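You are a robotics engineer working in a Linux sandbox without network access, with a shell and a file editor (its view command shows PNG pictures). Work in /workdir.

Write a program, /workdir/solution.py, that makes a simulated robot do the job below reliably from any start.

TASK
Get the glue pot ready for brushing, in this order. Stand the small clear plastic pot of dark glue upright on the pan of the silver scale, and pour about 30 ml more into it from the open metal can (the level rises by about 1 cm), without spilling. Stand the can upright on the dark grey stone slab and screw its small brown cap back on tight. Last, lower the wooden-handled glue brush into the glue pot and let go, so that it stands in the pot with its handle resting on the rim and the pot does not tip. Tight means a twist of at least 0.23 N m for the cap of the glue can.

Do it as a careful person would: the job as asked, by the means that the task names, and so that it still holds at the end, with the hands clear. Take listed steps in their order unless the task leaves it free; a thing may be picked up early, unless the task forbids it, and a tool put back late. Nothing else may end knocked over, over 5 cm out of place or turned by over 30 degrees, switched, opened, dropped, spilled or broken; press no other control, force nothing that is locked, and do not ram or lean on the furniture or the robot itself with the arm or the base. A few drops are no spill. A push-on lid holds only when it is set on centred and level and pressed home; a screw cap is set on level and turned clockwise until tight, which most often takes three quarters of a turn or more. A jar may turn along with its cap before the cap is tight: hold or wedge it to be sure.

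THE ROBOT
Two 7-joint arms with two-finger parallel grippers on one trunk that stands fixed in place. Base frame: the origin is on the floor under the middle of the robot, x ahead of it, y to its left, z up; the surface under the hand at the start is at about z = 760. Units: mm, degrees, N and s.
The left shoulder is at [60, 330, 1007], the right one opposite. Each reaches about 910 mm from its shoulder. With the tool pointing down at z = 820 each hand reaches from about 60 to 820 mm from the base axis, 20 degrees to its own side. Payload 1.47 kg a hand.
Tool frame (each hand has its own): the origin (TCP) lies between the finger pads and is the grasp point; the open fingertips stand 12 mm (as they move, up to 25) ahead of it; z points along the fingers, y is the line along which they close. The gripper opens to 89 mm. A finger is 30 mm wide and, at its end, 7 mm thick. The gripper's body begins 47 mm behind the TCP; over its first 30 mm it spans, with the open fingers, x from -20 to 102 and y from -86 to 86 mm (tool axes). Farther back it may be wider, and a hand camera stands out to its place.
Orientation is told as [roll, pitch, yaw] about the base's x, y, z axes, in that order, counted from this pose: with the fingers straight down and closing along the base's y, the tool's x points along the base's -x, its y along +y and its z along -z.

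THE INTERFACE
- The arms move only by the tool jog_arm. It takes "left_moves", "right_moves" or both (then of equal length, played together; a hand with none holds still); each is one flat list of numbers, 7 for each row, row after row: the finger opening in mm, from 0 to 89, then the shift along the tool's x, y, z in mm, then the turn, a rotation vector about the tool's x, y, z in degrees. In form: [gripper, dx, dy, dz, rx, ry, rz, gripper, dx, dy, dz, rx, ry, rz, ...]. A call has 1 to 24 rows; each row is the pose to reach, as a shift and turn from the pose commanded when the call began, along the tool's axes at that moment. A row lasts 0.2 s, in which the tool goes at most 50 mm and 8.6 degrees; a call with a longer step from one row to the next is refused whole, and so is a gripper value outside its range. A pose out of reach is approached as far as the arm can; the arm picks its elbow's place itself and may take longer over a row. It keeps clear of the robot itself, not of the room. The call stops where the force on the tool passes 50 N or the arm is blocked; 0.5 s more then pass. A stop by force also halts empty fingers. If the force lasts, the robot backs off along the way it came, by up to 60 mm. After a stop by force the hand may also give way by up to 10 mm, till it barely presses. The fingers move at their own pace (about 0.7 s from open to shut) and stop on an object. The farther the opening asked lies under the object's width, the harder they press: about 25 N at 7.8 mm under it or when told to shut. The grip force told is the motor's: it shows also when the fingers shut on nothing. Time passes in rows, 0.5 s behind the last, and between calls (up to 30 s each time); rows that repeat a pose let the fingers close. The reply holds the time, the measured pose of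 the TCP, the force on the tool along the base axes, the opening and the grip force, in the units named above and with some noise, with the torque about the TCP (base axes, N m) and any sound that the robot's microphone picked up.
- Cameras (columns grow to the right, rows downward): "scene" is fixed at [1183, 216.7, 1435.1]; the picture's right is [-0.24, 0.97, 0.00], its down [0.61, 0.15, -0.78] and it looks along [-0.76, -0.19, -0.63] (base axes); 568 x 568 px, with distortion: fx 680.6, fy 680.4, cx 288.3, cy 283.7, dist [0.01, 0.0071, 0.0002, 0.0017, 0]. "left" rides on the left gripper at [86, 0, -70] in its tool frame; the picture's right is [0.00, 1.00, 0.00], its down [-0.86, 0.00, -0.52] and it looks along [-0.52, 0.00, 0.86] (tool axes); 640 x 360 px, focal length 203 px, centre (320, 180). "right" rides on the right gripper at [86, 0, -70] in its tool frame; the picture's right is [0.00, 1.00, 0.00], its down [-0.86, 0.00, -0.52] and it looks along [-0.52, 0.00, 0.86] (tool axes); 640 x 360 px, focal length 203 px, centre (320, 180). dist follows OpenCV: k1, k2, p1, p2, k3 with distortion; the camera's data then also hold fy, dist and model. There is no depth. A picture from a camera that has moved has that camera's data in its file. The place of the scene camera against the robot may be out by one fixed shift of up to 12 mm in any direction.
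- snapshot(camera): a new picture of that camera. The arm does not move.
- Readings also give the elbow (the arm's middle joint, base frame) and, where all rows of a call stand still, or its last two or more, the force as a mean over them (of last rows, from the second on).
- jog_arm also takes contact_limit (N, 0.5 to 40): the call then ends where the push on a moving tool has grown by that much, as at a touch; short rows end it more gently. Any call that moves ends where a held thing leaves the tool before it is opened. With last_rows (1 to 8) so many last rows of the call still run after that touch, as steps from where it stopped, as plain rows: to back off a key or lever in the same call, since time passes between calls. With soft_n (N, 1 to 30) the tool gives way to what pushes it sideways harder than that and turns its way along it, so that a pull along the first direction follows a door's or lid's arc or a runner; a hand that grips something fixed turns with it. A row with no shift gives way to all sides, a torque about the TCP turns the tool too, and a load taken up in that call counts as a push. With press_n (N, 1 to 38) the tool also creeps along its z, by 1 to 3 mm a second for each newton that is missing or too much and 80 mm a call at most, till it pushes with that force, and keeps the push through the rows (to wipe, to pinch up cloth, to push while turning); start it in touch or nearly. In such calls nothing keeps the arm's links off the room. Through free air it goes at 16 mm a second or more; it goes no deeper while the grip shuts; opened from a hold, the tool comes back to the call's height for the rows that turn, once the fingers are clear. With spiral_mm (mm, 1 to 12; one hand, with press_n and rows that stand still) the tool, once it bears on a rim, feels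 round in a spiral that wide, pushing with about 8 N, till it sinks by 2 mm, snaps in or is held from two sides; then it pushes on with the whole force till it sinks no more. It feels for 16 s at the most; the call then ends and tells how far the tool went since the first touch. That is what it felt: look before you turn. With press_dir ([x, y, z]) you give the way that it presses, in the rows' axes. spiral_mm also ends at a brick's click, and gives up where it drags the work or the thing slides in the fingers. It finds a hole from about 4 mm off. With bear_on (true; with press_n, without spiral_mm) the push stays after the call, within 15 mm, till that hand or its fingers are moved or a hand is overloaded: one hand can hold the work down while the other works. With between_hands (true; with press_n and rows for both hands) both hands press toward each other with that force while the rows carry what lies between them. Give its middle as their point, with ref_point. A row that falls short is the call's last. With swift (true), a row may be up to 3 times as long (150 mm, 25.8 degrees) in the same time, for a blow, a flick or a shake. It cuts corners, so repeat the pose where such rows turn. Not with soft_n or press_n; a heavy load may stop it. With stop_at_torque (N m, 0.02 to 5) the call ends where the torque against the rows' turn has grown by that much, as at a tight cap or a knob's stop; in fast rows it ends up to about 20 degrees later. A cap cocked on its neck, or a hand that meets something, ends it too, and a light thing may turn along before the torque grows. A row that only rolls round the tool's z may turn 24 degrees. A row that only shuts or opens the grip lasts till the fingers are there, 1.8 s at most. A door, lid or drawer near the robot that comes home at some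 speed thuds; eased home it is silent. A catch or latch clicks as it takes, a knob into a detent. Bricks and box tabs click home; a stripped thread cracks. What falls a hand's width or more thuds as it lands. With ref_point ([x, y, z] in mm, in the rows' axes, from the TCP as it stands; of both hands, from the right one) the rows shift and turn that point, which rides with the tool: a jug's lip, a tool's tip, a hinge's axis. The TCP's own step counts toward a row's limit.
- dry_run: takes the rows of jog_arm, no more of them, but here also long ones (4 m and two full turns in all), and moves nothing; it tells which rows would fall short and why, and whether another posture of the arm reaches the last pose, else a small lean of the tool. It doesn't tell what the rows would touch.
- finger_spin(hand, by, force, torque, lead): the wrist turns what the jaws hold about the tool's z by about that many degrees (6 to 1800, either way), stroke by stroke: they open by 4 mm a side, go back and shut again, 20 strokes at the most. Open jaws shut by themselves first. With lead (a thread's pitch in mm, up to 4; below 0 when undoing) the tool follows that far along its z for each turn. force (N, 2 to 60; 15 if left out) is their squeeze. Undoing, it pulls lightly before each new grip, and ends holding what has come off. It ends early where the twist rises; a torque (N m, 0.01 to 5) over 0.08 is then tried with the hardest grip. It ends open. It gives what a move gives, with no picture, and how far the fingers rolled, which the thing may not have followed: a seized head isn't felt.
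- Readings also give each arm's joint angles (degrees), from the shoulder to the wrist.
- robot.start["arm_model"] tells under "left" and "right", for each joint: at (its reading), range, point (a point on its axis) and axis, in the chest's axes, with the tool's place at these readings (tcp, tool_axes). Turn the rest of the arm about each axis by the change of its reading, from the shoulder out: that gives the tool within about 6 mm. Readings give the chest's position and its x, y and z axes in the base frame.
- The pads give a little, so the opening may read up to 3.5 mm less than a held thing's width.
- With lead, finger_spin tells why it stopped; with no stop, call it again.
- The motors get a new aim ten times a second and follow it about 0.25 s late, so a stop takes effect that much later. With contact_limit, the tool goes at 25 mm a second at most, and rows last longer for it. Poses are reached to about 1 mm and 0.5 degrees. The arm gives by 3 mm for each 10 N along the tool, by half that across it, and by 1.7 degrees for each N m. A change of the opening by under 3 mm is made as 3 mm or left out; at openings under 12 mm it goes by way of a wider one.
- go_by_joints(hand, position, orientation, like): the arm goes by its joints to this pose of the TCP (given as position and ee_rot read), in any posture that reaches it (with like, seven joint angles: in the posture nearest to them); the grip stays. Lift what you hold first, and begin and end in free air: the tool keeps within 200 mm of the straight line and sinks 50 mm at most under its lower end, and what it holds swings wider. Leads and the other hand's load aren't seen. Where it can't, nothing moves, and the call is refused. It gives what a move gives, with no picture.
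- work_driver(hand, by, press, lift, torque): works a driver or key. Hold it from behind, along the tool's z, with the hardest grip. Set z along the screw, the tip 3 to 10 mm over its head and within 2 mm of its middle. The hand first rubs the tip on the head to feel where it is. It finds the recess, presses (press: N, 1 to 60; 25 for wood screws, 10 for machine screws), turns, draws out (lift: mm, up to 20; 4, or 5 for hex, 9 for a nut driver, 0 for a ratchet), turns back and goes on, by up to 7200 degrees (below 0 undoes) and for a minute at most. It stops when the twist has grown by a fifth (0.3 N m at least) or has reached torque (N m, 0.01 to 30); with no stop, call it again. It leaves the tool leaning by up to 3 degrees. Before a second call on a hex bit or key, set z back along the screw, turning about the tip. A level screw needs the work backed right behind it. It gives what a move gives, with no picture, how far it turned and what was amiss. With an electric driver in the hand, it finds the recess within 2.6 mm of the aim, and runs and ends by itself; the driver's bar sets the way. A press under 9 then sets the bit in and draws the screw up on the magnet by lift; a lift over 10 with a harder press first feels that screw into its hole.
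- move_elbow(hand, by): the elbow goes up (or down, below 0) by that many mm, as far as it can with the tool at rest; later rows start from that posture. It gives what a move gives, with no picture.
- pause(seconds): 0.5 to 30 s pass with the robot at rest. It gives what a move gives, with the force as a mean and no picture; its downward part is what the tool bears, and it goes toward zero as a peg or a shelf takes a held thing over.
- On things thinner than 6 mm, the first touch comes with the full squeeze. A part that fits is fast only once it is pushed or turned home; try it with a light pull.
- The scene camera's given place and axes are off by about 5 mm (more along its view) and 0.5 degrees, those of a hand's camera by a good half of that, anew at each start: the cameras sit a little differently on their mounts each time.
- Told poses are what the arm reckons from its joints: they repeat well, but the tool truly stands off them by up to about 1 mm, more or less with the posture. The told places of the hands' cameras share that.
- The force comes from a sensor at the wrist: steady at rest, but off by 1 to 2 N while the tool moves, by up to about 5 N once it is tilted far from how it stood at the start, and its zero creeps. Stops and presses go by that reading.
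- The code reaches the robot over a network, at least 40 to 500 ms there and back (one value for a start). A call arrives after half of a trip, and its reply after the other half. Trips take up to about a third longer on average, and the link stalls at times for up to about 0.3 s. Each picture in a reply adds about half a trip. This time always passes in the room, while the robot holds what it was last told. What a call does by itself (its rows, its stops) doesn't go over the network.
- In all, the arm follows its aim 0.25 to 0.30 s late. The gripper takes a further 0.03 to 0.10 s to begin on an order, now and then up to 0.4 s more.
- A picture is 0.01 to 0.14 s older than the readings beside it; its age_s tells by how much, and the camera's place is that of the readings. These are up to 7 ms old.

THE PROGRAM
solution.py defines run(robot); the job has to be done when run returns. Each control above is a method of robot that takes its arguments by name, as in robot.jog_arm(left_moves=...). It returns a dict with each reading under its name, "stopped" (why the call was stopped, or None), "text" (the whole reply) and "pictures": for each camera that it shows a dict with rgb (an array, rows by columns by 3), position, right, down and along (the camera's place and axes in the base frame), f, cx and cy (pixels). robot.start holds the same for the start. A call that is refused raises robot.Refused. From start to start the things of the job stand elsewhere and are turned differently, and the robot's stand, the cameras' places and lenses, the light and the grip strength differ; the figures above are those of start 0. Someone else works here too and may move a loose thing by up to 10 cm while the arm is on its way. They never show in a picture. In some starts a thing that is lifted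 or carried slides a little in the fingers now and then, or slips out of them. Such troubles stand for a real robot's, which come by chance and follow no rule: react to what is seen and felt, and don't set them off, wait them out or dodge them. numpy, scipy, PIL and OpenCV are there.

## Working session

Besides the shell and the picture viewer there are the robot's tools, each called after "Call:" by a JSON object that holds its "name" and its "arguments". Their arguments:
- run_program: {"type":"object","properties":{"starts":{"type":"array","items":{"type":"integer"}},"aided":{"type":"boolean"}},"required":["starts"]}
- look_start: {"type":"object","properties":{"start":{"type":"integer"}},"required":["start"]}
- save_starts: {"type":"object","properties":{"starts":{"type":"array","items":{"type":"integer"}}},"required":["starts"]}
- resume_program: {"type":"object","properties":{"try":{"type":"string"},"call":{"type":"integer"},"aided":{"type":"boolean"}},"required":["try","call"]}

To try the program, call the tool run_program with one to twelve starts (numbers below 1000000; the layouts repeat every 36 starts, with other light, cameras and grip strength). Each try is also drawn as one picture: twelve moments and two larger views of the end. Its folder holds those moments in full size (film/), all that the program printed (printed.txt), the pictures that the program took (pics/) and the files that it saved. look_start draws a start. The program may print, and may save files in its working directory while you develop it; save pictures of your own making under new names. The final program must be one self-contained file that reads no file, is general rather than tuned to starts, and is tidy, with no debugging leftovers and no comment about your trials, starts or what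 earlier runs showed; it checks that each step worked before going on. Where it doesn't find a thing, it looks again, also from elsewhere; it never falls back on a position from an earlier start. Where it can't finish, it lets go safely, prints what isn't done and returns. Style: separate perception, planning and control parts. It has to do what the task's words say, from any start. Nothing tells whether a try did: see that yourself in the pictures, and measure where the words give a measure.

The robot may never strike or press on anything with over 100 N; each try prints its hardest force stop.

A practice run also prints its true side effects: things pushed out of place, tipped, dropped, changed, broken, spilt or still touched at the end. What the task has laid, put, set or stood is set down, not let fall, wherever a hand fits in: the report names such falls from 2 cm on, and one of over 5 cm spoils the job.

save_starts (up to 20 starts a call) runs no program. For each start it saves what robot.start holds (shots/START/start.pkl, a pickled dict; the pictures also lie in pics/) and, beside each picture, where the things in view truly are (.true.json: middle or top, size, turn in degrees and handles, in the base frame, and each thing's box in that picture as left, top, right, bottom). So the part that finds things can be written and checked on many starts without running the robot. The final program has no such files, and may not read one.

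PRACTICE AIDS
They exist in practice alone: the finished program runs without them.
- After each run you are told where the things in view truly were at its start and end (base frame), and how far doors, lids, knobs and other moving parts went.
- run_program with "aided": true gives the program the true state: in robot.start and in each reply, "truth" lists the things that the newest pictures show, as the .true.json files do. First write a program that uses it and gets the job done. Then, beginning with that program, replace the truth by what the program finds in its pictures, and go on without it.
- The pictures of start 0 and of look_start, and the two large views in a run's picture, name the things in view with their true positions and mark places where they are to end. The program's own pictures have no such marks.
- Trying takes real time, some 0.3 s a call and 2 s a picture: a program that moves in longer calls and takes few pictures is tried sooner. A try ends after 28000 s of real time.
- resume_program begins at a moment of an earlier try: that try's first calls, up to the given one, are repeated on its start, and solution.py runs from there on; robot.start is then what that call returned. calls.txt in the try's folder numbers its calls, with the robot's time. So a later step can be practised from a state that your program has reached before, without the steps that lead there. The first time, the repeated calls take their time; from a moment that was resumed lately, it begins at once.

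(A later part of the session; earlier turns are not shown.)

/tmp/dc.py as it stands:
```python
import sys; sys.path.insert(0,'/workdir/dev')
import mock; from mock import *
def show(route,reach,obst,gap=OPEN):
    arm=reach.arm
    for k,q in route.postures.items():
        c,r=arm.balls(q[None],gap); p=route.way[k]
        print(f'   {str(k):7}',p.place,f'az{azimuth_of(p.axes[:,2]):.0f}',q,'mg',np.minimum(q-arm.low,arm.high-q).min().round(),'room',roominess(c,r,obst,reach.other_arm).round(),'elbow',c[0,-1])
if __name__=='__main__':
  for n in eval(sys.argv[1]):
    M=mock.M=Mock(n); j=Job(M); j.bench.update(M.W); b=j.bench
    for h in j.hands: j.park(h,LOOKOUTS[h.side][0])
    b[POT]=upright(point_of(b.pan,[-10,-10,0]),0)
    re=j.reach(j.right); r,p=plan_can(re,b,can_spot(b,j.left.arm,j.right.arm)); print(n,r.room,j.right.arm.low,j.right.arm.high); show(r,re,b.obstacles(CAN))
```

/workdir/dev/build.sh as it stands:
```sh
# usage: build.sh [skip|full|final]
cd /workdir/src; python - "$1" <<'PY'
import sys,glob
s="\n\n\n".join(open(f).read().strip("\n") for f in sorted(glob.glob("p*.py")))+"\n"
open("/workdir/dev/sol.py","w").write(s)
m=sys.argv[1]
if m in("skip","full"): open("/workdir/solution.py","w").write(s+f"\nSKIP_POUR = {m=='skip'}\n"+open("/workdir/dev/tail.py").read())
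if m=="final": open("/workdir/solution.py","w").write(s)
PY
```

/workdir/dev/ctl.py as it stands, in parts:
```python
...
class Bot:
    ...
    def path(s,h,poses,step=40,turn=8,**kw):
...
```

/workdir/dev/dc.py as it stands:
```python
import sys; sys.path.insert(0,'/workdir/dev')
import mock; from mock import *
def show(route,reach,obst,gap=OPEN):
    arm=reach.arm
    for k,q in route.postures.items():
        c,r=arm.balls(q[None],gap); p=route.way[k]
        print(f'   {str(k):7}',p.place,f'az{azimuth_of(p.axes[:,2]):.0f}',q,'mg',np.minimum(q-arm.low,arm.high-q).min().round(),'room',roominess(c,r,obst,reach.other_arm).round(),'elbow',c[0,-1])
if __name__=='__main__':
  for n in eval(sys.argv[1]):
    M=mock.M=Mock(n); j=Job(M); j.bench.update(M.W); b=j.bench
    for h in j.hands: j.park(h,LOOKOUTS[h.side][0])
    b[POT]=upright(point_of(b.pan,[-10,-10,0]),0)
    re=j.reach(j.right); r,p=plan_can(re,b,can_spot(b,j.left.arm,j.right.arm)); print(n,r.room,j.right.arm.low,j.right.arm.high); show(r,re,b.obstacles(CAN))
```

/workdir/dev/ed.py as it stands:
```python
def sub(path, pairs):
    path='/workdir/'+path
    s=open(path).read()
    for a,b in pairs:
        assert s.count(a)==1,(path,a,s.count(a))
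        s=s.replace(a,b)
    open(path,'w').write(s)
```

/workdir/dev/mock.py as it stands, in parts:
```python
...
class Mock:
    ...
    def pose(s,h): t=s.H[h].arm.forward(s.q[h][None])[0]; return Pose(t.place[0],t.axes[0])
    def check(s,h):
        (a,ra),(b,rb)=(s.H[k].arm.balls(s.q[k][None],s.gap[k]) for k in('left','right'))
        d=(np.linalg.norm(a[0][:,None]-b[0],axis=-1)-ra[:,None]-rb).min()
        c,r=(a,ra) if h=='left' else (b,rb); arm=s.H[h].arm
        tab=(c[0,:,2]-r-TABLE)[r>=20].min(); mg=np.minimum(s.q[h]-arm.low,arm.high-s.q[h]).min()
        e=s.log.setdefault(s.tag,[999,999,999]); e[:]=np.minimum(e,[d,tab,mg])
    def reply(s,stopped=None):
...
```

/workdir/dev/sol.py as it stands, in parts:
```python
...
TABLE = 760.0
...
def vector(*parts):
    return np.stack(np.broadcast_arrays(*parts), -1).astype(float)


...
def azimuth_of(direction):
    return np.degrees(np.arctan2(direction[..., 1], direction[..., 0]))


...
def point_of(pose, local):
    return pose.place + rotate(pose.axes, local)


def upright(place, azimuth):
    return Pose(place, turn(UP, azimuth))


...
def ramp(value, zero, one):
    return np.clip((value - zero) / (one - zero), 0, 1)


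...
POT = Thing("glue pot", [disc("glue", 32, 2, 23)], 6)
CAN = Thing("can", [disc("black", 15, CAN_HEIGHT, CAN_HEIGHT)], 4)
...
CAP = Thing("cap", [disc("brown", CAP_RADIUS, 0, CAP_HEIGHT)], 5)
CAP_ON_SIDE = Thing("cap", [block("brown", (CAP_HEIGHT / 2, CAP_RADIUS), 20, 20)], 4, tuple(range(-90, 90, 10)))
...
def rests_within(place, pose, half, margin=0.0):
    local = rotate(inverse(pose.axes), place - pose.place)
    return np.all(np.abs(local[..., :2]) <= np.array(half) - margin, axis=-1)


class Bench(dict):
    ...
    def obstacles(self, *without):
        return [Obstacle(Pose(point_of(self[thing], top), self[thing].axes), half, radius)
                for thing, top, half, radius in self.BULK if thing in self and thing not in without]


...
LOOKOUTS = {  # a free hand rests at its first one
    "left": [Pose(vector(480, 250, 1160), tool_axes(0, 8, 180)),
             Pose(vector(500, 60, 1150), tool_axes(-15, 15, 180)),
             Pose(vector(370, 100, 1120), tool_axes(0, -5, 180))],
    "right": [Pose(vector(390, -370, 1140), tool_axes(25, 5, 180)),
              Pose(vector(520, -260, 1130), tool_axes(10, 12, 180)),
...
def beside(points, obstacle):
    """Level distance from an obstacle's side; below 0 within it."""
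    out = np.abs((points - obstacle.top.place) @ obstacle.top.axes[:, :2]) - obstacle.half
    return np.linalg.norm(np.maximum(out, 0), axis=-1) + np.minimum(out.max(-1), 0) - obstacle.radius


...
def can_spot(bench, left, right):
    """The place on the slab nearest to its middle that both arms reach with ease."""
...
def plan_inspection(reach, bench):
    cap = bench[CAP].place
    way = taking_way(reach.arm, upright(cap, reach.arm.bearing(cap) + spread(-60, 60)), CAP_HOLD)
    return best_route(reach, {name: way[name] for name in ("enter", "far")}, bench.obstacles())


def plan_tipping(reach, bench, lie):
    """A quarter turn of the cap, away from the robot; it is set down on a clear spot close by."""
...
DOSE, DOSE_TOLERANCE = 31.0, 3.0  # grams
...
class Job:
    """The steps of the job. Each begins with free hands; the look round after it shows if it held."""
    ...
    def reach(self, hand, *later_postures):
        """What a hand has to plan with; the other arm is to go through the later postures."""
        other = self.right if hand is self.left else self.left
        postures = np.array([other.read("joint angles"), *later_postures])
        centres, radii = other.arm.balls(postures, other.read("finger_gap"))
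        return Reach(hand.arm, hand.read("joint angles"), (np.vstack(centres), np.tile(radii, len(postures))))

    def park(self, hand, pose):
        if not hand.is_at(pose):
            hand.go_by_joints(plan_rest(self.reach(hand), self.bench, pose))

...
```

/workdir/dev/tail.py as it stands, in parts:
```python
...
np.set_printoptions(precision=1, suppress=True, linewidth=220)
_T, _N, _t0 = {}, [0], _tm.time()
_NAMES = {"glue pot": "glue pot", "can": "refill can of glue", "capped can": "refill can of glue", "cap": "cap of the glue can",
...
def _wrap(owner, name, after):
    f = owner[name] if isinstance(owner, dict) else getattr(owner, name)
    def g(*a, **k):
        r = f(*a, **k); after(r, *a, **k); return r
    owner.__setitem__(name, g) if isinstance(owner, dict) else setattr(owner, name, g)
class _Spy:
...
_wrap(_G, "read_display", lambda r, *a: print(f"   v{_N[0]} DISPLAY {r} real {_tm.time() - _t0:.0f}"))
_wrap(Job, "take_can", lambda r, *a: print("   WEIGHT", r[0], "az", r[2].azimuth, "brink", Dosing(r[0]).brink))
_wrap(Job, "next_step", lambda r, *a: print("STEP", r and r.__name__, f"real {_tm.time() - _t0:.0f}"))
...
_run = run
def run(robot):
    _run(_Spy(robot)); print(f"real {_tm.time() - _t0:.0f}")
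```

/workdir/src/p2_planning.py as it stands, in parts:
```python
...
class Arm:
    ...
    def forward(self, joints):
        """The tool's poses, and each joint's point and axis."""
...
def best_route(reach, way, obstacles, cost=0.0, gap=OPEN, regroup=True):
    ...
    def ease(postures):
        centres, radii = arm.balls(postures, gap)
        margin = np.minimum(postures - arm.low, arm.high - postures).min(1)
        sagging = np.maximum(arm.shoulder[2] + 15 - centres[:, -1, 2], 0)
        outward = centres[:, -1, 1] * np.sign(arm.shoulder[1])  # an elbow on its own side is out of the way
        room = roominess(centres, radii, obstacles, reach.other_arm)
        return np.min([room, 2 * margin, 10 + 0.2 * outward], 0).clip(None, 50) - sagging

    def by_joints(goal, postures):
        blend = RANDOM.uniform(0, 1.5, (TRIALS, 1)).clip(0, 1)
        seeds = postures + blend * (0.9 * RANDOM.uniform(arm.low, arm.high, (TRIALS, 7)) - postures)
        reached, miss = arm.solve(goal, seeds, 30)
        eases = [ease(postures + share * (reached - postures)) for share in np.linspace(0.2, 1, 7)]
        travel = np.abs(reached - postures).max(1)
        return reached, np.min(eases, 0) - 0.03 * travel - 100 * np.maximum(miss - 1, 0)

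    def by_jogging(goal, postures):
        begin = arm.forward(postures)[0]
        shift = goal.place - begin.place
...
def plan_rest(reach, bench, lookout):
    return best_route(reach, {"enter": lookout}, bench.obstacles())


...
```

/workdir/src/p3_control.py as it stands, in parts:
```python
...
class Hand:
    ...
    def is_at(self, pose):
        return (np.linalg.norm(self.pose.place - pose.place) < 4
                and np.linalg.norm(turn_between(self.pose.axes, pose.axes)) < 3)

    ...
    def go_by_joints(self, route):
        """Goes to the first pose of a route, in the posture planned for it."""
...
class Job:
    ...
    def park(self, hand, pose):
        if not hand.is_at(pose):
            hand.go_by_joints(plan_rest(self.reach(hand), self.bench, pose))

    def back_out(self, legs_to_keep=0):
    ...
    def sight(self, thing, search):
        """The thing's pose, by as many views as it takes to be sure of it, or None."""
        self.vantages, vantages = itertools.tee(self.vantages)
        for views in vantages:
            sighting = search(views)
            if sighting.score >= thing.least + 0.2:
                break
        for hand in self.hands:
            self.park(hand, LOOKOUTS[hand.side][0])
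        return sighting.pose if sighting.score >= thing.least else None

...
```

```bash
cd /workdir && cat > dev/dc4.py <<'E'
import sys; sys.path.insert(0,'/workdir/dev')
import mock; from mock import *
from dc import show
rg=np.random.default_rng(int(sys.argv[1]))
cases=[(6,(494,-55),CAP,0),(7,(610,56),CAP,0)] if sys.argv[1]=='0' else []
for _ in range(14): cases.append((int(rg.integers(36)),(rg.uniform(420,700),rg.uniform(-250,130)),[CAP,CAP_ON_SIDE][rg.integers(2)],rg.uniform(-90,90)))
for n,xy,lie,yaw in cases:
    M=mock.M=Mock(n); j=Job(M); j.bench.update(M.W); b=j.bench
    for h in j.hands: j.park(h,LOOKOUTS[h.side][0])
    b[POT]=upright(point_of(b.pan,[-10,-10,0]),0); b[CAN]=upright(can_spot(b,j.left.arm,j.right.arm),0)
    p=vector(*xy,TABLE)
    for pl,(half,top) in b.PLATFORMS.items():
        if rests_within(p,b[pl],half): p[2]=top
    b[CAP]=upright(p,yaw); near=min(beside(p,o) for o in b.obstacles() if o.top.place[2]>p[2]+1)
    if near<18: continue
    out=f"{n} {p} {'side %.0f'%yaw if lie is CAP_ON_SIDE else 'flat'} gap {near-18:.0f}:"
    try: out+=f' insp {plan_inspection(j.reach(j.left),b).room:.0f}'
    except Setback: out+=' insp none'
    for h in j.hands:
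        try:
            r=plan_tipping(j.reach(h),b,lie); out+=f" | {h.side} {r.room:.0f} az {azimuth_of(r.way['take'].axes[:,2]):.0f} -> {r.way['put'].place} az {azimuth_of(-r.way['put'].axes[:,2]):.0f} h {r.way['lift'].place[2]-760:.0f}"
        except Setback: out+=f' | {h.side} none'
    print(out,flush=True)
E
export OMP_NUM_THREADS=1; python dev/dc4.py 0 > /tmp/a.txt & python dev/dc4.py 1 > /tmp/b.txt; wait; cat /tmp/a.txt /tmp/b.txt; sed -n 100,110p runs/017_start6/calls.txt | cut -c1-120;  sed -n 110,118p runs/017_start7/calls.txt | cut -c1-120
```

```text
6 [494. -55. 760.] flat gap 94: insp 48 | left 46 az -83 -> [425. -42. 790.] az -37 h 84 | right 42 az -10 -> [444. -64. 790.] az 20 h 90
7 [610.  56. 760.] flat gap 38: insp 48 | left 39 az -3 -> [469.  34. 790.] az -27 h 75 | right 38 az -1 -> [465. -60. 790.] az 6 h 75
22 [682.  60. 790.] side -90 gap 15: insp 48 | left 14 az -90 -> [496.  72. 790.] az -49 h 80 | right none
14 [429.  27. 760.] side -58 gap 207: insp 48 | left 35 az -58 -> [460.  12. 790.] az -49 h 75 | right 26 az -58 -> [420. -15. 790.] az 53 h 75
3 [ 572. -136.  760.] side -14 gap 72: insp 48 | left 43 az -14 -> [475.  -2. 790.] az -54 h 75 | right 42 az -14 -> [ 455. -156.  790.] az 4 h 75
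14 [455.   5. 760.] flat gap 195: insp 48 | left 43 az -4 -> [442.  15. 790.] az -37 h 75 | right 45 az 86 -> [486. -16. 790.] az 17 h 81
13 [602.  12. 760.] side -20 gap 55: insp 48 | left 36 az -20 -> [460. -30. 790.] az -34 h 75 | right 39 az -20 -> [542. -67. 790.] az 7 h 76
31 [622. -50. 790.] flat gap 33: insp 46 | left 21 az 6 -> [538.  65. 790.] az -1 h 80 | right 21 az 3 -> [504. -24. 790.] az 16 h 80
15 [669. 105. 760.] flat gap 12: insp 48 | left 4 az 35 -> [508.  40. 790.] az -7 h 75 | right 7 az 39 -> [477.  11. 790.] az 21 h 77
24 [510. -24. 760.] side -29 gap 141: insp 48 | left 27 az -29 -> [461.  30. 790.] az -25 h 78 | right 42 az -29 -> [483. -23. 790.] az 10 h 75
1 [653.  49. 760.] flat gap 40: insp 48 | left 43 az 7 -> [484.  75. 790.] az -11 h 84 | right 33 az -6 -> [506. -14. 790.] az 27 h 82
28 [ 436. -122.  760.] side -63 gap 113: insp 48 | left 35 az -63 -> [511.  44. 790.] az -21 h 75 | right 42 az -63 -> [ 441. -134.  790.] az 33 h 75
8 [539.  65. 760.] flat gap 52: insp 48 | left 41 az 25 -> [520.  43. 790.] az -48 h 94 | right 42 az -10 -> [427. -36. 790.] az 20 h 75
23 [428.  36. 760.] side 7 gap 104: insp 48 | left 36 az 7 -> [423.  25. 790.] az -50 h 78 | right 40 az 7 -> [457.  48. 790.] az 17 h 75
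29 [ 641. -135.  760.] flat gap 32: insp 46 | left 43 az 1 -> [432.  19. 790.] az -19 h 77 | right 42 az -27 -> [461. -96. 790.] az 36 h 85
0 [499. -66. 760.] side 87 gap 92: insp 48 | left none | right 27 az 87 -> [502. -72. 790.] az 52 h 75
26 [623. -44. 760.] side -40 gap 22: insp 48 | left 34 az -40 -> [484.  68. 790.] az -40 h 75 | right 39 az -40 -> [520. -40. 790.] az 17 h 75
26 [692. -54. 790.] flat gap 35: insp 43 | left 21 az 31 -> [515.  65. 790.] az -41 h 80 | right 21 az 56 -> [513. -35. 790.] az 41 h 80
15 [637. -17. 790.] side 75 gap 33: insp 48 | left none | right none
15 [568. -75. 760.] flat gap 11: insp 48 | left 37 az 0 -> [430.  50. 790.] az -13 h 76 | right 31 az -0 -> [468. -65. 790.] az 18 h 75
12 [563. -56. 760.] side 46 gap 152: insp 48 | left 38 az 46 -> [454.  -2. 790.] az -59 h 75 | right 35 az 46 -> [ 542. -110.  790.] az 21 h 112
1 [649.  10. 760.] flat gap 28: insp 48 | left 35 az -26 -> [476. -12. 790.] az -11 h 90 | right 41 az -19 -> [501. -73. 790.] az 27 h 75
100 160.2 s jog_arm
101 161.6 s jog_arm
102 162.9 s jog_arm
103 164.9 s jog_arm
104 166.0 s jog_arm
105 170.4 s go_by_joints
106 170.7 s snapshot
107 171.0 s snapshot
108 179.8 s go_by_joints
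109 181.2 s jog_arm
110 182.7 s jog_arm
110 182.3 s jog_arm
111 183.7 s jog_arm
112 185.6 s jog_arm
113 186.8 s jog_arm
114 191.2 s go_by_joints
115 191.4 s snapshot
116 191.9 s snapshot
117 201.2 s go_by_joints
118 202.5 s jog_arm
```

```bash
cd /workdir && python - <<'E'
import sys; sys.path.insert(0,'/workdir/dev')
from ed import sub
sub('dev/tail.py',[('''def run(robot):
    _run(''','''def run(robot):
    if robot.start["t"] > 100:
        print("RESUMED; keys", [k for k in robot.start if "_" not in k or "arm" in k])
        _wrap(Job, "__init__", lambda r, s, *a: setattr(s, "poured", DOSE))
    _run(''')])
E
sh dev/build.sh full
```

```text
(no output)
```

Call:
{"name": "resume_program", "arguments": {"try": "017_start6", "call": 105, "aided": true}}

```text
start 6: the program ran to its end; ended at 498 s after 190 calls; force stops 0; side effects: none; picture: runs/018_start6/film.png
truly, at the start (base frame, mm): glue pot middle [406.0, 62.0, 791.0], turned -87.0 degrees; glue scale pan top [618.0, 220.0, 778.0], turned -90.0 degrees; refill can of glue middle [520.0, -117.0, 843.0], turned -5.0 degrees; granite slab top [711.0, -23.0, 789.0], turned 113.0 degrees; glue brush middle [545.0, -230.0, 765.0], turned 90.0 degrees; glue pot top [406.0, 62.0, 764.0], turned -87.0 degrees; glue scale tare button middle [514.0, 165.0, 779.0], slid to -0.0 (shut 0.0, open 2.0); lid of the glue pot middle [390.0, 280.0, 766.0], turned 90.0 degrees; cap of the glue can middle [430.0, -230.0, 767.0], turned 90.0 degrees; glue scale middle [600.0, 220.0, 769.0], turned -90.0 degrees
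truly, at the end (base frame, mm): glue pot middle [619.0, 209.0, 809.0], turned -83.0 degrees; glue scale pan top [618.0, 220.0, 778.0], turned -90.0 degrees; refill can of glue middle [698.0, -25.0, 873.0], turned -4.0 degrees; glue brush middle [647.0, 205.0, 849.0], turned 129.0 degrees; glue pot top [619.0, 209.0, 782.0], turned -83.0 degrees; nozzle cap of the new glue bottle middle [370.0, -600.0, 898.0], turned 90.0 degrees; crepe rubber block middle [390.0, -480.0, 769.0], turned 90.0 degrees; glue scale tare button middle [514.0, 165.0, 779.0], slid to -0.0 (shut 0.0, open 2.0); lid of the glue pot middle [390.0, 280.0, 766.0], turned 90.0 degrees; new glue bottle middle [370.0, -600.0, 819.0], turned 90.0 degrees; cap of the glue can middle [698.0, -25.0, 951.0], turned 132.0 degrees; glue scale middle [600.0, 220.0, 769.0], turned -90.0 degrees; blunt bone folder middle [630.0, -371.0, 763.0], turned 102.0 degrees
truly, parts that move: glue scale tare button slides from 0 (shut) to 2 (open) mm: -0 at the start, -0 to -0 on the way, -0 at the end
1,0.0 gap 12.0/27.9   
  172 t472 jog r [482.6 -23.6 831.3] q[ 54  21 -19 115   9  46  40] F[-0.1  0.4  0. ] Tz 0.01,0.0 gap 12.0/28.1   
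  173 t476 jog r [ 570.   167.9 1004.1] q[ 59  25 -20 111 -20 -16  26] F[1.4 1.5 1.1] Tz 0.01,-0.01 gap 12.0/27.7   
   v174 HELD brush at [574.6 171.8 974. ] err [-1.4 -1.2  0. ] true tilt 150 yaw 132.0 moved [-1.6 -0.  -0. ] pivot [-0.   1.8  0. ] score 0.42
   v176 n2 L778 p1681 glue pot at [612.5 207.  809. ] err [-1.5 -2.   0. ] true tilt 0 yaw -85.0 az 0 score 0.44
   route leave room 49 q[ 20  50  17  86 -35 -29  48]
  177 t480 jog r [670.9 177.6 983.7] q[ 20  50  18  86 -36 -29  48] F[2.7 2.3 1.5] Tz 0.01,0.12 gap 12.0/28.1   
   v178 HELD brush at [669.  197.4 960.1] err [-1.  -1.6  0.1] true tilt 142 yaw 133.0 moved [-1.3 -0.  -0. ] pivot [-0.   1.9  0. ] score 0.56
  179 t481 jog r [671.1 177.3 945.9] q[ 22  54  15  86 -32 -33  45] F[2.7 1.6 1.6] Tz 0.0,0.17 gap 12.0/27.8   
  180 t485 jog r [650.2 182.8 875.6] q[ 26  60  12  87 -25 -40  40] F[2.2 1.9 1.8] Tz 0.01,0.1 gap 12.0/27.9 {'contact_limit': 3}  
  181 t486 jog r [650.2 182.9 875.8] q[ 26  60  12  87 -25 -40  40] F[2.3 1.8 1.7] Tz 0.0,0.12 gap 40.0/0.1   
  182 t488 jog r [608.6 129.7 894. ] q[ 24  49  10 107 -25 -49  38] F[2.7 2.3 1.5] Tz 0.01,0.11 gap 40.0/0.1   
  183 t490 jog r [ 608.6  129.4 1049.9] q[ 16  29  18 109 -33 -32  50] F[2.5 1.7 1.6] Tz 0.01,0.15 gap 40.0/0.2   
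  184 t491 jog r [ 608.7  129.4 1049.8] q[ 16  29  18 109 -33 -32  50] F[2.6 1.8 1.7] Tz 0.01,0.15 gap 88.4/0.1   
   route enter room 46 q[ -1 -30  -5 117   0  88 149]
  185 t495 go_ r [ 389.4 -369.9 1140.4] q[ -1 -30  -5 117   0  88 149] F[ 0.5  0.6 -0.7] Tz 0.02,0.0 gap 88.4/0.0   
   route enter room 49 q[ -58   62  132   96  -59  118 -123]
  187 t497 go_ l [ 480.9  248.4 1159.8] q[ -58   60  130   96  -58  117 -124] F[ 0.4 -0.7 -0.2] Tz 0.0,0.0 gap 88.4/0.1   
   v189 n3 L760 p4424 scale at [618.4 218.7 778. ] err [ 0.4 -1.3  0. ] true tilt None yaw -90.0 az -1 score 0.94
   v189 n3 L760 p4424 slab at [709.5 -25.3 790. ] err [-1.5 -2.3  1. ] true tilt None yaw 113.0 az 23 score 0.75
   v189 n3 L778 p17584 glue pot at [620.1 208.7 809. ] err [ 1.1 -0.3  0. ] true tilt 0 yaw -83.0 az 0 score 0.70
   v189 n3 L790 p289 capped can at [694.6 -24.2 873. ] err [-3.4  0.8  0. ] true tilt 0 yaw -4.0 az 0 score 0.80
   v189 LEAN brush handle at [644.5 202.4 851.9] err [-2.5 -2.6  2.9] true tilt 139 yaw 129.0 score 0.65
STEP None real 1199
Done: the pot has had 31 g of glue.
real 1199
```

```bash
cd /workdir; head -130 runs/018_start6/printed.txt | sed 's/ Tz [^ ]*//; s/q\[[^]]*\]//' | grep -v " scale at\| slab at\|glue pot at\|route enter" | cut -c1-170
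```

```text
RESUMED; keys ['stopped', 'text', 't', 'chest position', 'chest axes', 'truth', 'pictures', 'arm_model']
   v4 n2 L790 p39480 can at [700.8 -24.9 873. ] err [2.8 1.1 0. ] true tilt 0 yaw -3.0 az 0 score 0.64
STEP cap_can real 491
   v4 n2 L760 p24889 cap at [500.3 -58.8 767.5] az 0 score 0.45
Setback: the robot refused a move: it found no way there; nothing moved.
   v6 n2 L790 p39480 can at [700.7 -24.  873. ] err [2.7 2.  0. ] true tilt 0 yaw -3.0 az 0 score 0.66
STEP cap_can real 496
   v6 n2 L760 p24889 cap at [499.2 -58.3 767.5] az 0 score 0.48
    7 t182 go_ l [ 500.3   59.6 1150.3]  F[0.1 0.  0. ] gap 88.9/0.1   
    8 t183 go_ r [ 520.1 -259.2 1129.1]  F[0.2 0.4 0.1] gap 88.9/0.1   
   v10 n4 L760 p24889 cap at [496.8 -53.9 767.5] err [2.8 1.1 0.5] true tilt 180 yaw 110.0 az 0 score 0.69
   11 t186 go_ l [ 480.1  250.3 1159.8]  F[ 0.1 -0.2  0.4] gap 88.9/0.0   
   12 t188 go_ r [ 390.1 -369.8 1140.3]  F[-0.2  0.4  0.3] gap 88.9/0.1   
   v10 n2 L760 p39008 brush at [ 550.6 -228.5  765.5] err [5.6 1.5 0.5] true tilt 90 yaw 90.0 az -0 score 0.59
   route far room 48 
   13 t191 go_ l [ 497.8  -49.4 1049.9]  F[-0.4  0.3  0.3] gap 88.9/0.0   
   14 t193 jog l [497.5 -50.1 900.7]  F[0.  0.4 0.1] gap 88.9/0.0   
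   16 t195 jog l [ 497.9  -50.1 1050.4]  F[-0.1  0.2 -0.2] gap 88.9/0.0   
   v15 n1 L760 p289 cap at [493.4 -55.1 767.5] err [-0.6 -0.1  0.5] true tilt 180 yaw 110.0 az 0 score 0.98
   v15 n1 L760 p441 side cap at [484.7 -52.3 767.5] err [-9.3  2.7  0.5] true tilt 180 yaw 110.0 az -8 score 0.44
   HOLLOW True
   17 t198 go_ l [ 480.2  250.2 1159.9]  F[ 0.2 -0.2  0.4] gap 88.9/0.1   
   route leave room 47 
   route leave room 42 
   18 t203 go_ l [ 494.2  -66.6 1049.9]  F[0.  0.5 0.1] gap 88.9/0.0   
   19 t204 jog l [ 494.3  -66.4 1050.1]  F[0.1 0.6 0.2] gap 54.9/0.2   
   v20 n1 L760 p400 cap at [492.9 -54.6 767.5] err [-1.1  0.4  0.5] true tilt 180 yaw 110.0 az 0 score 0.97
   21 t206 jog l [493.7 -65.7 896.5]  F[0.5 0.1 0. ] gap 54.9/0.0   
   v22 n1 L760 p400 cap at [492.7 -54.9 767.5] err [-1.3  0.1  0.5] true tilt 180 yaw 110.0 az 0 score 0.92
   23 t208 jog l [494.3 -67.  832.3]  F[ 0.1 -0.2 -0.1] gap 54.9/0.0   
   v24 n1 L760 p400 cap at [492.7 -55.1 767.5] err [-1.3 -0.1  0.5] true tilt 180 yaw 110.0 az 0 score 0.75
   25 t209 jog l [493.2 -46.9 812.4]  F[0.3 0.3 0.4] gap 54.9/0.1   
   26 t211 jog l [492.8 -46.7 787.1]  F[0.  0.1 0.1] gap 54.9/0.1 {'contact_limit': 5}  
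   27 t212 jog l [492.7 -46.7 787.5]  F[0.  0.  0.6] gap 36.9/27.7   
   28 t213 jog l [492.9 -46.9 797.2]  F[-0.1 -0.2 -0.1] gap 36.9/0.3   
   29 t214 jog l [492.9 -46.4 836.1]  F[ 0.3  0.4 -0.4] gap 36.9/27.6   
   30 t218 jog l [455.4  -6.8 837. ]  F[-0.3 -0.7  0.3] gap 36.9/27.8   
   31 t220 jog l [455.8  -7.1 802.4]  F[ 0.7 -0.7  0.8] gap 36.9/27.7   
   32 t221 jog l [456.   -7.  790.9]  F[ 0.2 -0.6  0.6] gap 36.9/27.9 {'contact_limit': 3}  
   33 t222 jog l [456.1  -7.1 791. ]  F[ 0.3 -0.6  0.6] gap 54.3/0.2   
   34 t224 jog l [485.9 -24.  850.6]  F[ 0.4 -0.6  0. ] gap 54.3/0.1   
   35 t226 jog l [ 431.5   17.5 1049.7]  F[ 0.4 -0.8  0. ] gap 54.3/0.2   
   36 t227 jog l [ 431.9   17.7 1050.2]  F[ 0.5 -0.5  0.6] gap 88.4/0.1   
   37 t232 go_ l [ 480.   249.4 1160.8]  F[ 0.  -0.5  0.1] gap 88.4/0.1   
   v39 n2 L790 p39480 can at [702.5 -23.8 873. ] err [4.5 2.2 0. ] true tilt 0 yaw -3.0 az 0 score 0.61
STEP cap_can real 606
   v39 n2 L760 p24889 cap at [438.  -10.9 767.5] err [  2.   -5.9 -10.5] true tilt 90 yaw -122.0 az 0 score 0.42
   40 t237 go_ l [ 500.    59.8 1149.6]  F[ 0.3 -0.5  0.3] gap 88.4/0.2   
   41 t239 go_ r [ 520.1 -260.3 1129.9]  F[-0.3  0.9  0.2] gap 88.9/0.0   
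   v43 n4 L760 p24889 cap at [439.9 -10.6 767.5] err [  3.9  -5.6 -10.5] true tilt 90 yaw -122.0 az 0 score 0.60
   44 t241 go_ l [ 370.2   99.7 1120.2]  F[ 0.3 -0.1  0.1] gap 88.4/0.1   
   45 t243 go_ r [ 369.9 -200.3 1119.8]  F[-0.1  0.4  0.3] gap 88.9/0.0   
   v47 n6 L760 p24889 cap at [433.4  -5.5 767.5] err [ -2.6  -0.5 -10.5] true tilt 90 yaw -122.0 az 0 score 0.62
   48 t246 go_ l [ 480.5  249.8 1160.8]  F[-0.2 -0.6  0.3] gap 88.4/0.1   
   49 t248 go_ r [ 389.8 -370.2 1139.7]  F[0.  0.2 0.6] gap 88.9/0.2   
   v47 n2 L760 p39008 brush at [ 549.1 -229.2  765.5] err [4.1 0.8 0.5] true tilt 90 yaw 90.0 az -0 score 0.58
   route far room 48 
   50 t252 go_ l [ 434.5   -1.6 1049.7]  F[-0.1  0.4  0.3] gap 88.4/0.0   
   51 t254 jog l [434.1  -1.1 900.6]  F[-0.3  0.1  0.4] gap 88.4/0.1   
   53 t256 jog l [ 434.5   -0.7 1050.1]  F[ 0.   0.3 -0.3] gap 88.4/0.1   
   v52 n1 L760 p289 cap at [440.5  -8.5 767.5] err [  4.5  -3.5 -10.5] true tilt 90 yaw -122.0 az 0 score 0.48
   v52 n1 L760 p441 side cap at [434.1  -4.9 767.5] err [ -1.9   0.1 -10.5] true tilt 90 yaw -122.0 az -32 score 0.99
   54 t259 go_ l [ 480.1  249.9 1160.2]  F[ 0.4 -0.3  0.2] gap 88.4/0.1   
   route leave room 27 
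   route leave room 42 
   55 t267 go_ r [ 440.1   -8.2 1050.2]  F[1.  1.  1.7] gap 88.9/0.1   
   56 t269 jog r [ 440.1   -8.3 1050.3]  F[0.9 1.1 1.8] gap 54.9/0.1   
   v57 n1 L760 p625 side cap at [435.3  -3.7 767.5] err [ -0.7   1.3 -10.5] true tilt 90 yaw -122.0 az -32 score 0.94
   58 t271 jog r [440.9  -8.8 896.4]  F[0.9 1.2 1.6] gap 54.9/0.1   
   v59 n1 L760 p625 side cap at [436.1  -4.4 767.5] err [  0.1   0.6 -10.5] true tilt 90 yaw -122.0 az -32 score 0.97
   60 t272 jog r [442.9  -8.8 841.5]  F[0.  1.1 1.6] gap 54.9/0.1   
   v61 n1 L760 p625 side cap at [436.3  -5.4 767.5] err [  0.3  -0.4 -10.5] true tilt 90 yaw -122.0 az -32 score 0.98
   62 t274 jog r [422.2   2.8 826.5]  F[0.6 1.1 1.6] gap 54.9/0.1   
   63 t276 jog r [421.6   2.8 786.6]  F[0.9 1.5 1.9] gap 54.9/0.1 {'contact_limit': 5}  
   64 t278 jog r [421.7   2.8 786.6]  F[0.7 1.3 1.8] gap 36.9/27.7   
   65 t279 jog r [422.2   2.6 796.5]  F[0.8 1.4 2. ] gap 36.9/27.8   
   66 t280 jog r [418.9   3.5 836.3]  F[1.3 1.5 1.8] gap 36.9/27.6   
   67 t284 jog r [443.3 -35.1 836.2]  F[ 0.  -0.2 -0.3] gap 36.9/28.0   
   68 t286 jog r [443.8 -35.2 802.7]  F[ 0.1 -0.3 -0.2] gap 36.9/27.9   
   69 t287 jog r [444.5 -34.3 790.6]  F[ 0.5 -0.4 -0.1] gap 36.9/28.1 {'contact_limit': 3}  
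   70 t288 jog r [444.3 -34.1 790.1]  F[ 0.1 -0.6 -0.2] gap 55.1/0.1   
   71 t289 jog r [475.4 -18.6 851.7]  F[ 0.2 -0.2 -0.4] gap 55.1/0.1   
   72 t292 jog r [ 447.3  -37.3 1050.4]  F[ 0.3 -0.1 -0.3] gap 55.1/0.0   
   73 t293 jog r [ 446.2  -37.1 1049.8]  F[ 0.2 -0.4 -0.2] gap 88.9/0.1   
   74 t296 go_ r [ 389.6 -370.1 1139.9]  F[-0.1  0.7 -0.1] gap 88.9/0.1   
   v76 n2 L790 p39480 can at [696.8 -21.2 873. ] err [-1.2  4.8  0. ] true tilt 0 yaw -3.0 az 0 score 0.59
   77 t300 go_ l [ 500.5   61.2 1150.1]  F[ 0.4 -0.5 -0.1] gap 88.4/0.0   
   78 t302 go_ r [ 519.9 -260.3 1130. ]  F[-0.3  0.6  0.6] gap 88.9/0.1   
   v80 n4 L790 p39480 can at [698.2 -24.4 873. ] err [0.2 1.6 0. ] true tilt 0 yaw -3.0 az 0 score 0.54
   81 t306 go_ l [ 370.1  100.  1120.2]  F[-0.1  0.   0. ] gap 88.4/0.1   
   82 t313 go_ r [ 369.9 -199.5 1120. ]  F[0.1 0.2 0. ] gap 88.9/0.1   
   v84 n6 L790 p39480 can at [696.4 -26.  873. ] err [-1.6 -0.   0. ] true tilt 0 yaw -3.0 az 0 score 0.55
   85 t316 go_ l [ 480.2  250.1 1160.8]  F[ 0.1 -0.4  0. ] gap 88.4/0.0   
   86 t318 go_ r [ 390.4 -369.7 1140.4]  F[-0.2  0.2  0.1] gap 88.9/0.1   
STEP cap_can real 755
   v84 n2 L760 p24889 cap at [439.2 -37.6 767.5] err [1.2 1.4 0.5] true tilt 0 yaw -13.0 az 0 score 0.75
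   v84 n2 L760 p39010 brush at [ 549.5 -228.1  765.5] err [4.5 1.9 0.5] true tilt 90 yaw 90.0 az 0 score 0.52
```

View /workdir/runs/018_start6/film.png

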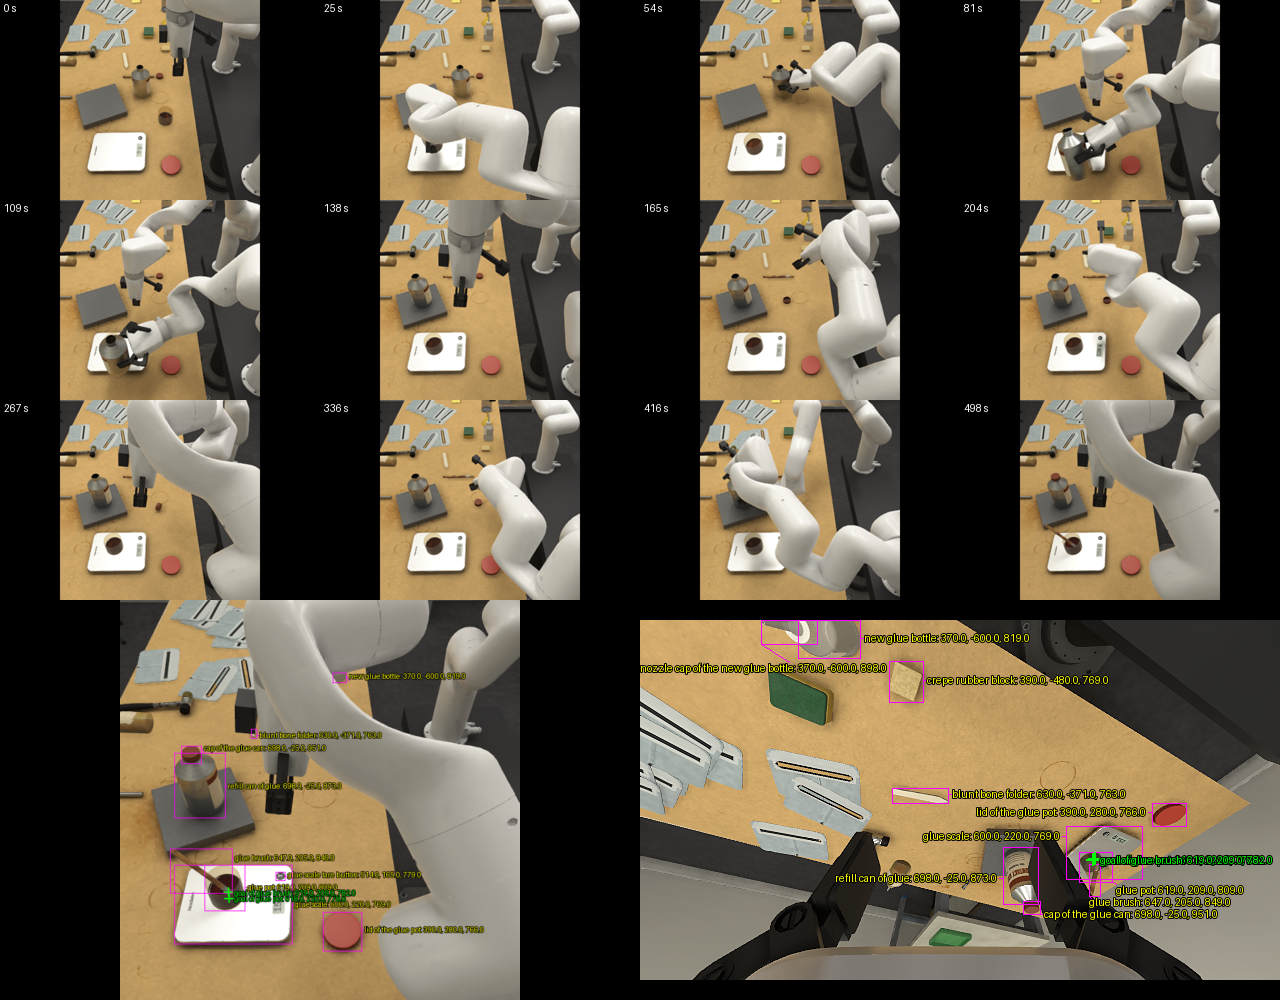

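```bash
cd /workdir && python - <<'E'
import sys; sys.path.insert(0,'/workdir/dev')
from ed import sub
sub('src/p3_control.py',[
('''if sighting.score >= thing.least + 0.2:''','''if sighting.score > 0.5:  # more than one view alone can give'''),
('''        if not hand.is_at(pose):
            hand.go_by_joints(plan_rest(self.reach(hand), self.bench, pose))
''','''        for tries_left in (2, 1, 0):
            try:
                if not hand.is_at(pose):
                    hand.go_by_joints(plan_rest(self.reach(hand), self.bench, pose))
                return
            except Setback:
                if not tries_left:
                    raise
'''),
])
sub('src/p2_planning.py',[
('''        eases = [ease(postures + share * (reached - postures)) for share in np.linspace(0.2, 1, 7)]
        travel = np.abs(reached - postures).max(1)
        return reached, np.min(eases, 0) - 0.03 * travel - 100 * np.maximum(miss - 1, 0)
''','''        eases = [ease(postures + share * (reached - postures)) for share in np.linspace(0.2, 1, 7)]
        begin, halfway = (arm.forward(each)[0].place for each in (postures, (postures + reached) / 2))
        swing = np.linalg.norm(halfway - (begin + goal.place) / 2, axis=1)
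        travel = 0.03 * np.abs(reached - postures).max(1) + 20 * ramp(swing, 150, 250)
        return reached, np.min(eases, 0) - travel - 100 * np.maximum(miss - 1, 0)
'''),
])
sub('dev/tail.py',[
('''_T, _N, _t0 =''','''import builtins as _bi
_LOG = open("log.txt", "w")
def print(*a):
    _bi.print(*a, file=_LOG, flush=True)
    if not str(a[0]).startswith((" ", "STEP")): _bi.print(*a)
_T, _N, _t0 ='''),
('''print("   WEIGHT"''','''print("   WEIGHT"'''),
('''    _run(_Spy(robot)); print''','''    try: _run(_Spy(robot))
    except Exception: print(_tb.format_exc()); raise
    print'''),
])
E
sed -i 's/printed.txt/log.txt/g' dev/events.sh; cat dev/brief.sh; sh dev/build.sh full; export OMP_NUM_THREADS=1; python dev/mock.py "[8,10,12,16]" > /tmp/a.txt & python dev/mock.py "[9,11,13,17]" > /tmp/b.txt; wait; cat /tmp/a.txt /tmp/b.txt | grep -v ^Done
```

```text
# brief.sh RUN : the log without the survey's side searches
grep -v "L7[679]. w\(None\|120\)" /workdir/runs/$1/printed.txt | cut -c1-${2:-200}
8 t268 d_pot[346.  83.  25.] op_up[79. 43. 22.] p_can[21. 35. 19.] brush[227.  71.  25.] | pot 49 can 32 az 18 reading 50 setting 50 inspection 48 cap 18 brace 37 capping 8 brush 45 dip 50 14s
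10 t272 d_pot[321.  83.  25.] op_up[107.  43.  22.] p_can[25. 35. 24.] brush[197.  71.  25.] | pot 47 can 36 az 18 reading 50 setting 47 inspection 48 cap 20 brace 41 capping 19 brush 39 dip 45 12s
12 t269 d_pot[252.  83.  25.] op_up[87. 43. 18.] p_can[21. 35. 25.] brush[226.  71.  25.] | pot 48 can 36 az 25 reading 50 setting 42 inspection 48 cap 18 brace 42 capping 4 brush 47 dip 50 17s
16 t259 d_pot[359.  83.  25.] op_up[94. 43. 15.] p_can[22. 35. 20.] brush[220.  71.  25.] | pot 49 can 31 az 10 reading 49 setting 50 inspection 47 cap 20 brace 26 capping 12 brush 46 dip 50 15s
9 t272 d_pot[306.  83.  25.] op_up[65. 43. 18.] p_can[24. 35. 22.] brush[159.  71.  25.] | pot 47 can 32 az 16 reading 49 setting 43 inspection 47 cap 18 brace 39 capping 15 brush 46 dip 50 15s
11 t272 d_pot[229.  83.  25.] op_up[98. 43. 22.] p_can[22. 35. 25.] brush[208.  71.  23.] | pot 46 can 35 az 18 reading 50 setting 48 inspection 48 cap 20 brace 42 capping 7 brush 37 dip 44 12s
13 t268 d_pot[258.  83.  25.] op_up[89. 43. 22.] p_can[-14.  35.  25.] brush[294.  71.  25.] | pot 48 can 38 az 19 reading 49 setting 49 inspection 42 cap 21 brace 42 capping 7 brush 46 dip 50 16s
17 t267 d_pot[384.  83.  25.] op_up[85. 43. 16.] p_can[21. 35. 19.] brush[221.  72.  25.] | pot 49 can 32 az 20 reading 49 setting 45 inspection 48 cap 18 brace 24 capping 7 brush 47 dip 50 12s
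```

```bash
cd /workdir && python - <<'E'
import sys; sys.path.insert(0,'/workdir/dev')
from ed import sub
sub('dev/mock.py',[("        e=s.log.setdefault(","        if d<8: print('  CLOSE',s.tag,sys._getframe(1).f_code.co_name,h,round(d),s.pose(h).place,s.q[h])\n        e=s.log.setdefault(")])
E
OMP_NUM_THREADS=1 python dev/mock.py "[9,11,13]" | grep -v ^Done
```

```text
9 t272 d_pot[306.  83.  25.] op_up[65. 43. 18.] p_can[24. 35. 22.] brush[159.  71.  25.] | pot 47 can 32 az 16 reading 49 setting 43 inspection 47 cap 18 brace 39 capping 15 brush 46 dip 50 17s
11 t272 d_pot[229.  83.  25.] op_up[98. 43. 22.] p_can[22. 35. 25.] brush[208.  71.  23.] | pot 46 can 35 az 18 reading 50 setting 48 inspection 48 cap 20 brace 42 capping 7 brush 37 dip 44 11s
  CLOSE cap_can go_by_joints left -14 [ 389. -288. 1002.] [  7.  67.  94.  91. -91.  67.  24.]
13 t268 d_pot[258.  83.  25.] op_up[89. 43. 22.] p_can[-14.  35.  25.] brush[294.  71.  25.] | pot 48 can 38 az 19 reading 49 setting 49 inspection 42 cap 21 brace 42 capping 7 brush 46 dip 50 14s
```

Call:
{"name": "run_program", "arguments": {"starts": [8,9,10,11], "aided": true}}

```text
start 8: the program ran to its end; ended at 302 s after 211 calls; force stops 0; side effects: none; picture: runs/019_start8/film.png
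truly, at the start (base frame, mm): glue pot middle [467.0, 115.0, 791.0], turned -174.0 degrees; glue scale pan top [668.0, 220.0, 778.0], turned -90.0 degrees; refill can of glue middle [546.0, -26.0, 843.0], turned 92.0 degrees; granite slab top [776.0, -31.0, 789.0], turned -17.0 degrees; glue brush middle [595.0, -230.0, 765.0], turned 90.0 degrees; glue pot top [467.0, 115.0, 764.0], turned -174.0 degrees; cap of the glue can middle [480.0, -230.0, 767.0], turned 90.0 degrees; lid of the glue pot middle [440.0, 280.0, 766.0], turned 90.0 degrees; glue scale tare button middle [564.0, 165.0, 779.0], slid to -0.0 (shut 0.0, open 2.0); glue scale middle [650.0, 220.0, 769.0], turned -90.0 degrees
truly, at the end (base frame, mm): glue pot middle [658.0, 207.0, 809.0], turned -173.0 degrees; glue scale pan top [668.0, 220.0, 778.0], turned -90.0 degrees; refill can of glue middle [733.0, -15.0, 873.0], turned 85.0 degrees; granite slab top [776.0, -31.0, 789.0], turned -17.0 degrees; glue brush middle [662.0, 235.0, 849.0], turned 138.0 degrees; glue pot top [658.0, 207.0, 782.0], turned -173.0 degrees; nozzle cap of the new glue bottle middle [420.0, -600.0, 898.0], turned 90.0 degrees; crepe rubber block middle [440.0, -480.0, 769.0], turned 90.0 degrees; lid of the glue pot middle [440.0, 280.0, 766.0], turned 90.0 degrees; glue scale tare button middle [564.0, 165.0, 779.0], slid to -0.0 (shut 0.0, open 2.0); new glue bottle middle [420.0, -600.0, 819.0], turned 90.0 degrees; cap of the glue can middle [733.0, -15.0, 951.0], turned -132.0 degrees; glue scale middle [650.0, 220.0, 769.0], turned -90.0 degrees
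truly, parts that move: glue scale tare button slides from 0 (shut) to 2 (open) mm: -0 at the start, -0 to -0 on the way, -0 at the end
Done: the pot has had 30 g of glue.
real 1036

start 9: the program ran to its end; ended at 400 s after 243 calls; force stops 0; side effects: none; picture: runs/019_start9/film.png
truly, at the start (base frame, mm): glue pot middle [472.0, 63.0, 791.0], turned -109.0 degrees; glue scale pan top [668.0, 170.0, 778.0], turned -90.0 degrees; refill can of glue middle [516.0, -193.0, 843.0], turned -91.0 degrees; granite slab top [743.0, -108.0, 789.0], turned 161.0 degrees; glue brush middle [595.0, -280.0, 765.0], turned 90.0 degrees; glue pot top [472.0, 63.0, 764.0], turned -109.0 degrees; cap of the glue can middle [480.0, -280.0, 767.0], turned 90.0 degrees; glue scale tare button middle [564.0, 115.0, 779.0], slid to -0.0 (shut 0.0, open 2.0); lid of the glue pot middle [440.0, 230.0, 766.0], turned 90.0 degrees; crepe rubber block middle [440.0, -530.0, 769.0], turned 90.0 degrees; glue scale middle [650.0, 170.0, 769.0], turned -90.0 degrees; nozzle cap of the new glue bottle middle [420.0, -650.0, 898.0], turned 90.0 degrees
truly, at the end (base frame, mm): glue pot middle [653.0, 163.0, 809.0], turned -108.0 degrees; glue scale pan top [668.0, 170.0, 778.0], turned -90.0 degrees; refill can of glue middle [698.0, -83.0, 873.0], turned -92.0 degrees; granite slab top [743.0, -108.0, 789.0], turned 161.0 degrees; glue brush middle [636.0, 186.0, 848.0], turned 154.0 degrees; glue pot top [653.0, 163.0, 782.0], turned -108.0 degrees; nozzle cap of the new glue bottle middle [420.0, -650.0, 898.0], turned 90.0 degrees; lid of the glue pot middle [440.0, 230.0, 766.0], turned 90.0 degrees; crepe rubber block middle [440.0, -530.0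, 769.0], turned 90.0 degrees; glue scale tare button middle [564.0, 115.0, 779.0], slid to -0.0 (shut 0.0, open 2.0); glue scale middle [650.0, 170.0, 769.0], turned -90.0 degrees; new glue bottle middle [420.0, -650.0, 819.0], turned 90.0 degrees; cap of the glue can middle [698.0, -83.0, 951.0], turned -105.0 degrees
truly, parts that move: glue scale tare button slides from 0 (shut) to 2 (open) mm: -0 at the start, -0 to -0 on the way, -0 at the end
Setback: the can has moved in the fingers.
Done: the pot has had 30 g of glue.
real 1242

start 10: the program ran to its end; ended at 418 s after 264 calls; force stops 0; side effects: none; picture: runs/019_start10/film.png
truly, at the start (base frame, mm): glue pot middle [586.0, 106.0, 791.0], turned -46.0 degrees; glue scale pan top [718.0, 270.0, 778.0], turned -90.0 degrees; refill can of glue middle [607.0, -117.0, 843.0], turned 2.0 degrees; granite slab top [843.0, -29.0, 789.0], turned -93.0 degrees; glue brush middle [645.0, -180.0, 765.0], turned 90.0 degrees; glue pot top [586.0, 106.0, 764.0], turned -46.0 degrees; cap of the glue can middle [530.0, -180.0, 767.0], turned 90.0 degrees; lid of the glue pot middle [490.0, 330.0, 766.0], turned 90.0 degrees; glue scale tare button middle [614.0, 215.0, 779.0], slid to -0.0 (shut 0.0, open 2.0)
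truly, at the end (base frame, mm): glue pot middle [710.0, 257.0, 809.0], turned -27.0 degrees; glue scale pan top [718.0, 270.0, 778.0], turned -90.0 degrees; refill can of glue middle [792.0, 11.0, 873.0], turned 0.0 degrees; granite slab top [843.0, -29.0, 789.0], turned -94.0 degrees; glue brush middle [728.0, 236.0, 848.0], turned 100.0 degrees; glue pot top [710.0, 257.0, 782.0], turned -27.0 degrees; nozzle cap of the new glue bottle middle [470.0, -550.0, 898.0], turned 90.0 degrees; new glue bottle middle [470.0, -550.0, 819.0], turned 90.0 degrees; crepe rubber block middle [490.0, -430.0, 769.0], turned 90.0 degrees; lid of the glue pot middle [490.0, 330.0, 766.0], turned 90.0 degrees; glue scale tare button middle [614.0, 215.0, 779.0], slid to -0.0 (shut 0.0, open 2.0); cap of the glue can middle [792.0, 11.0, 951.0], turned -165.0 degrees; glue scale middle [700.0, 270.0, 769.0], turned -90.0 degrees
truly, parts that move: glue scale tare button slides from 0 (shut) to 2 (open) mm: -0 at the start, -0 to -0 on the way, -0 at the end
Setback: the cap has left the fingers.
Setback: the can is nowhere to be seen.
While clearing the hands: the right hand didn't get there: it fell short.
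Done: the pot has had 31 g of glue.
real 1271

start 11: the program ran to its end; ended at 697 s after 457 calls; force stops 0; side effects: none; picture: runs/019_start11/film.png
truly, at the start (base frame, mm): glue pot middle [581.0, 47.0, 791.0], turned 160.0 degrees; glue scale pan top [718.0, 270.0, 778.0], turned -90.0 degrees; refill can of glue middle [600.0, -85.0, 843.0], turned -173.0 degrees; granite slab top [816.0, 19.0, 789.0], turned 112.0 degrees; glue brush middle [645.0, -180.0, 765.0], turned 90.0 degrees; glue pot top [581.0, 47.0, 764.0], turned 160.0 degrees; lid of the glue pot middle [490.0, 330.0, 766.0], turned 90.0 degrees; glue scale tare button middle [614.0, 215.0, 779.0], slid to -0.0 (shut 0.0, open 2.0); cap of the glue can middle [530.0, -180.0, 767.0], turned 90.0 degrees
truly, at the end (base frame, mm): glue pot middle [712.0, 255.0, 809.0], turned 123.0 degrees; glue scale pan top [718.0, 270.0, 778.0], turned -90.0 degrees; refill can of glue middle [760.0, 31.0, 873.0], turned -176.0 degrees; granite slab top [816.0, 19.0, 789.0], turned 112.0 degrees; glue brush middle [735.0, 238.0, 849.0], turned 84.0 degrees; glue pot top [712.0, 255.0, 782.0], turned 123.0 degrees; nozzle cap of the new glue bottle middle [470.0, -550.0, 898.0], turned 90.0 degrees; new glue bottle middle [470.0, -550.0, 819.0], turned 90.0 degrees; crepe rubber block middle [490.0, -430.0, 769.0], turned 90.0 degrees; lid of the glue pot middle [490.0, 330.0, 766.0], turned 90.0 degrees; glue scale tare button middle [614.0, 215.0, 779.0], slid to -0.0 (shut 0.0, open 2.0); cap of the glue can middle [760.0, 31.0, 951.0], turned -13.0 degrees; glue scale middle [700.0, 270.0, 769.0], turned -90.0 degrees
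truly, parts that move: glue scale tare button slides from 0 (shut) to 2 (open) mm: -0 at the start, -0 to -0 on the way, -0 at the end
Setback: the cap has left the fingers.
Setback: the cap has left the fingers.
Setback: the cap has left the fingers.
Done: the pot has had 31 g of glue.
real 1718
```

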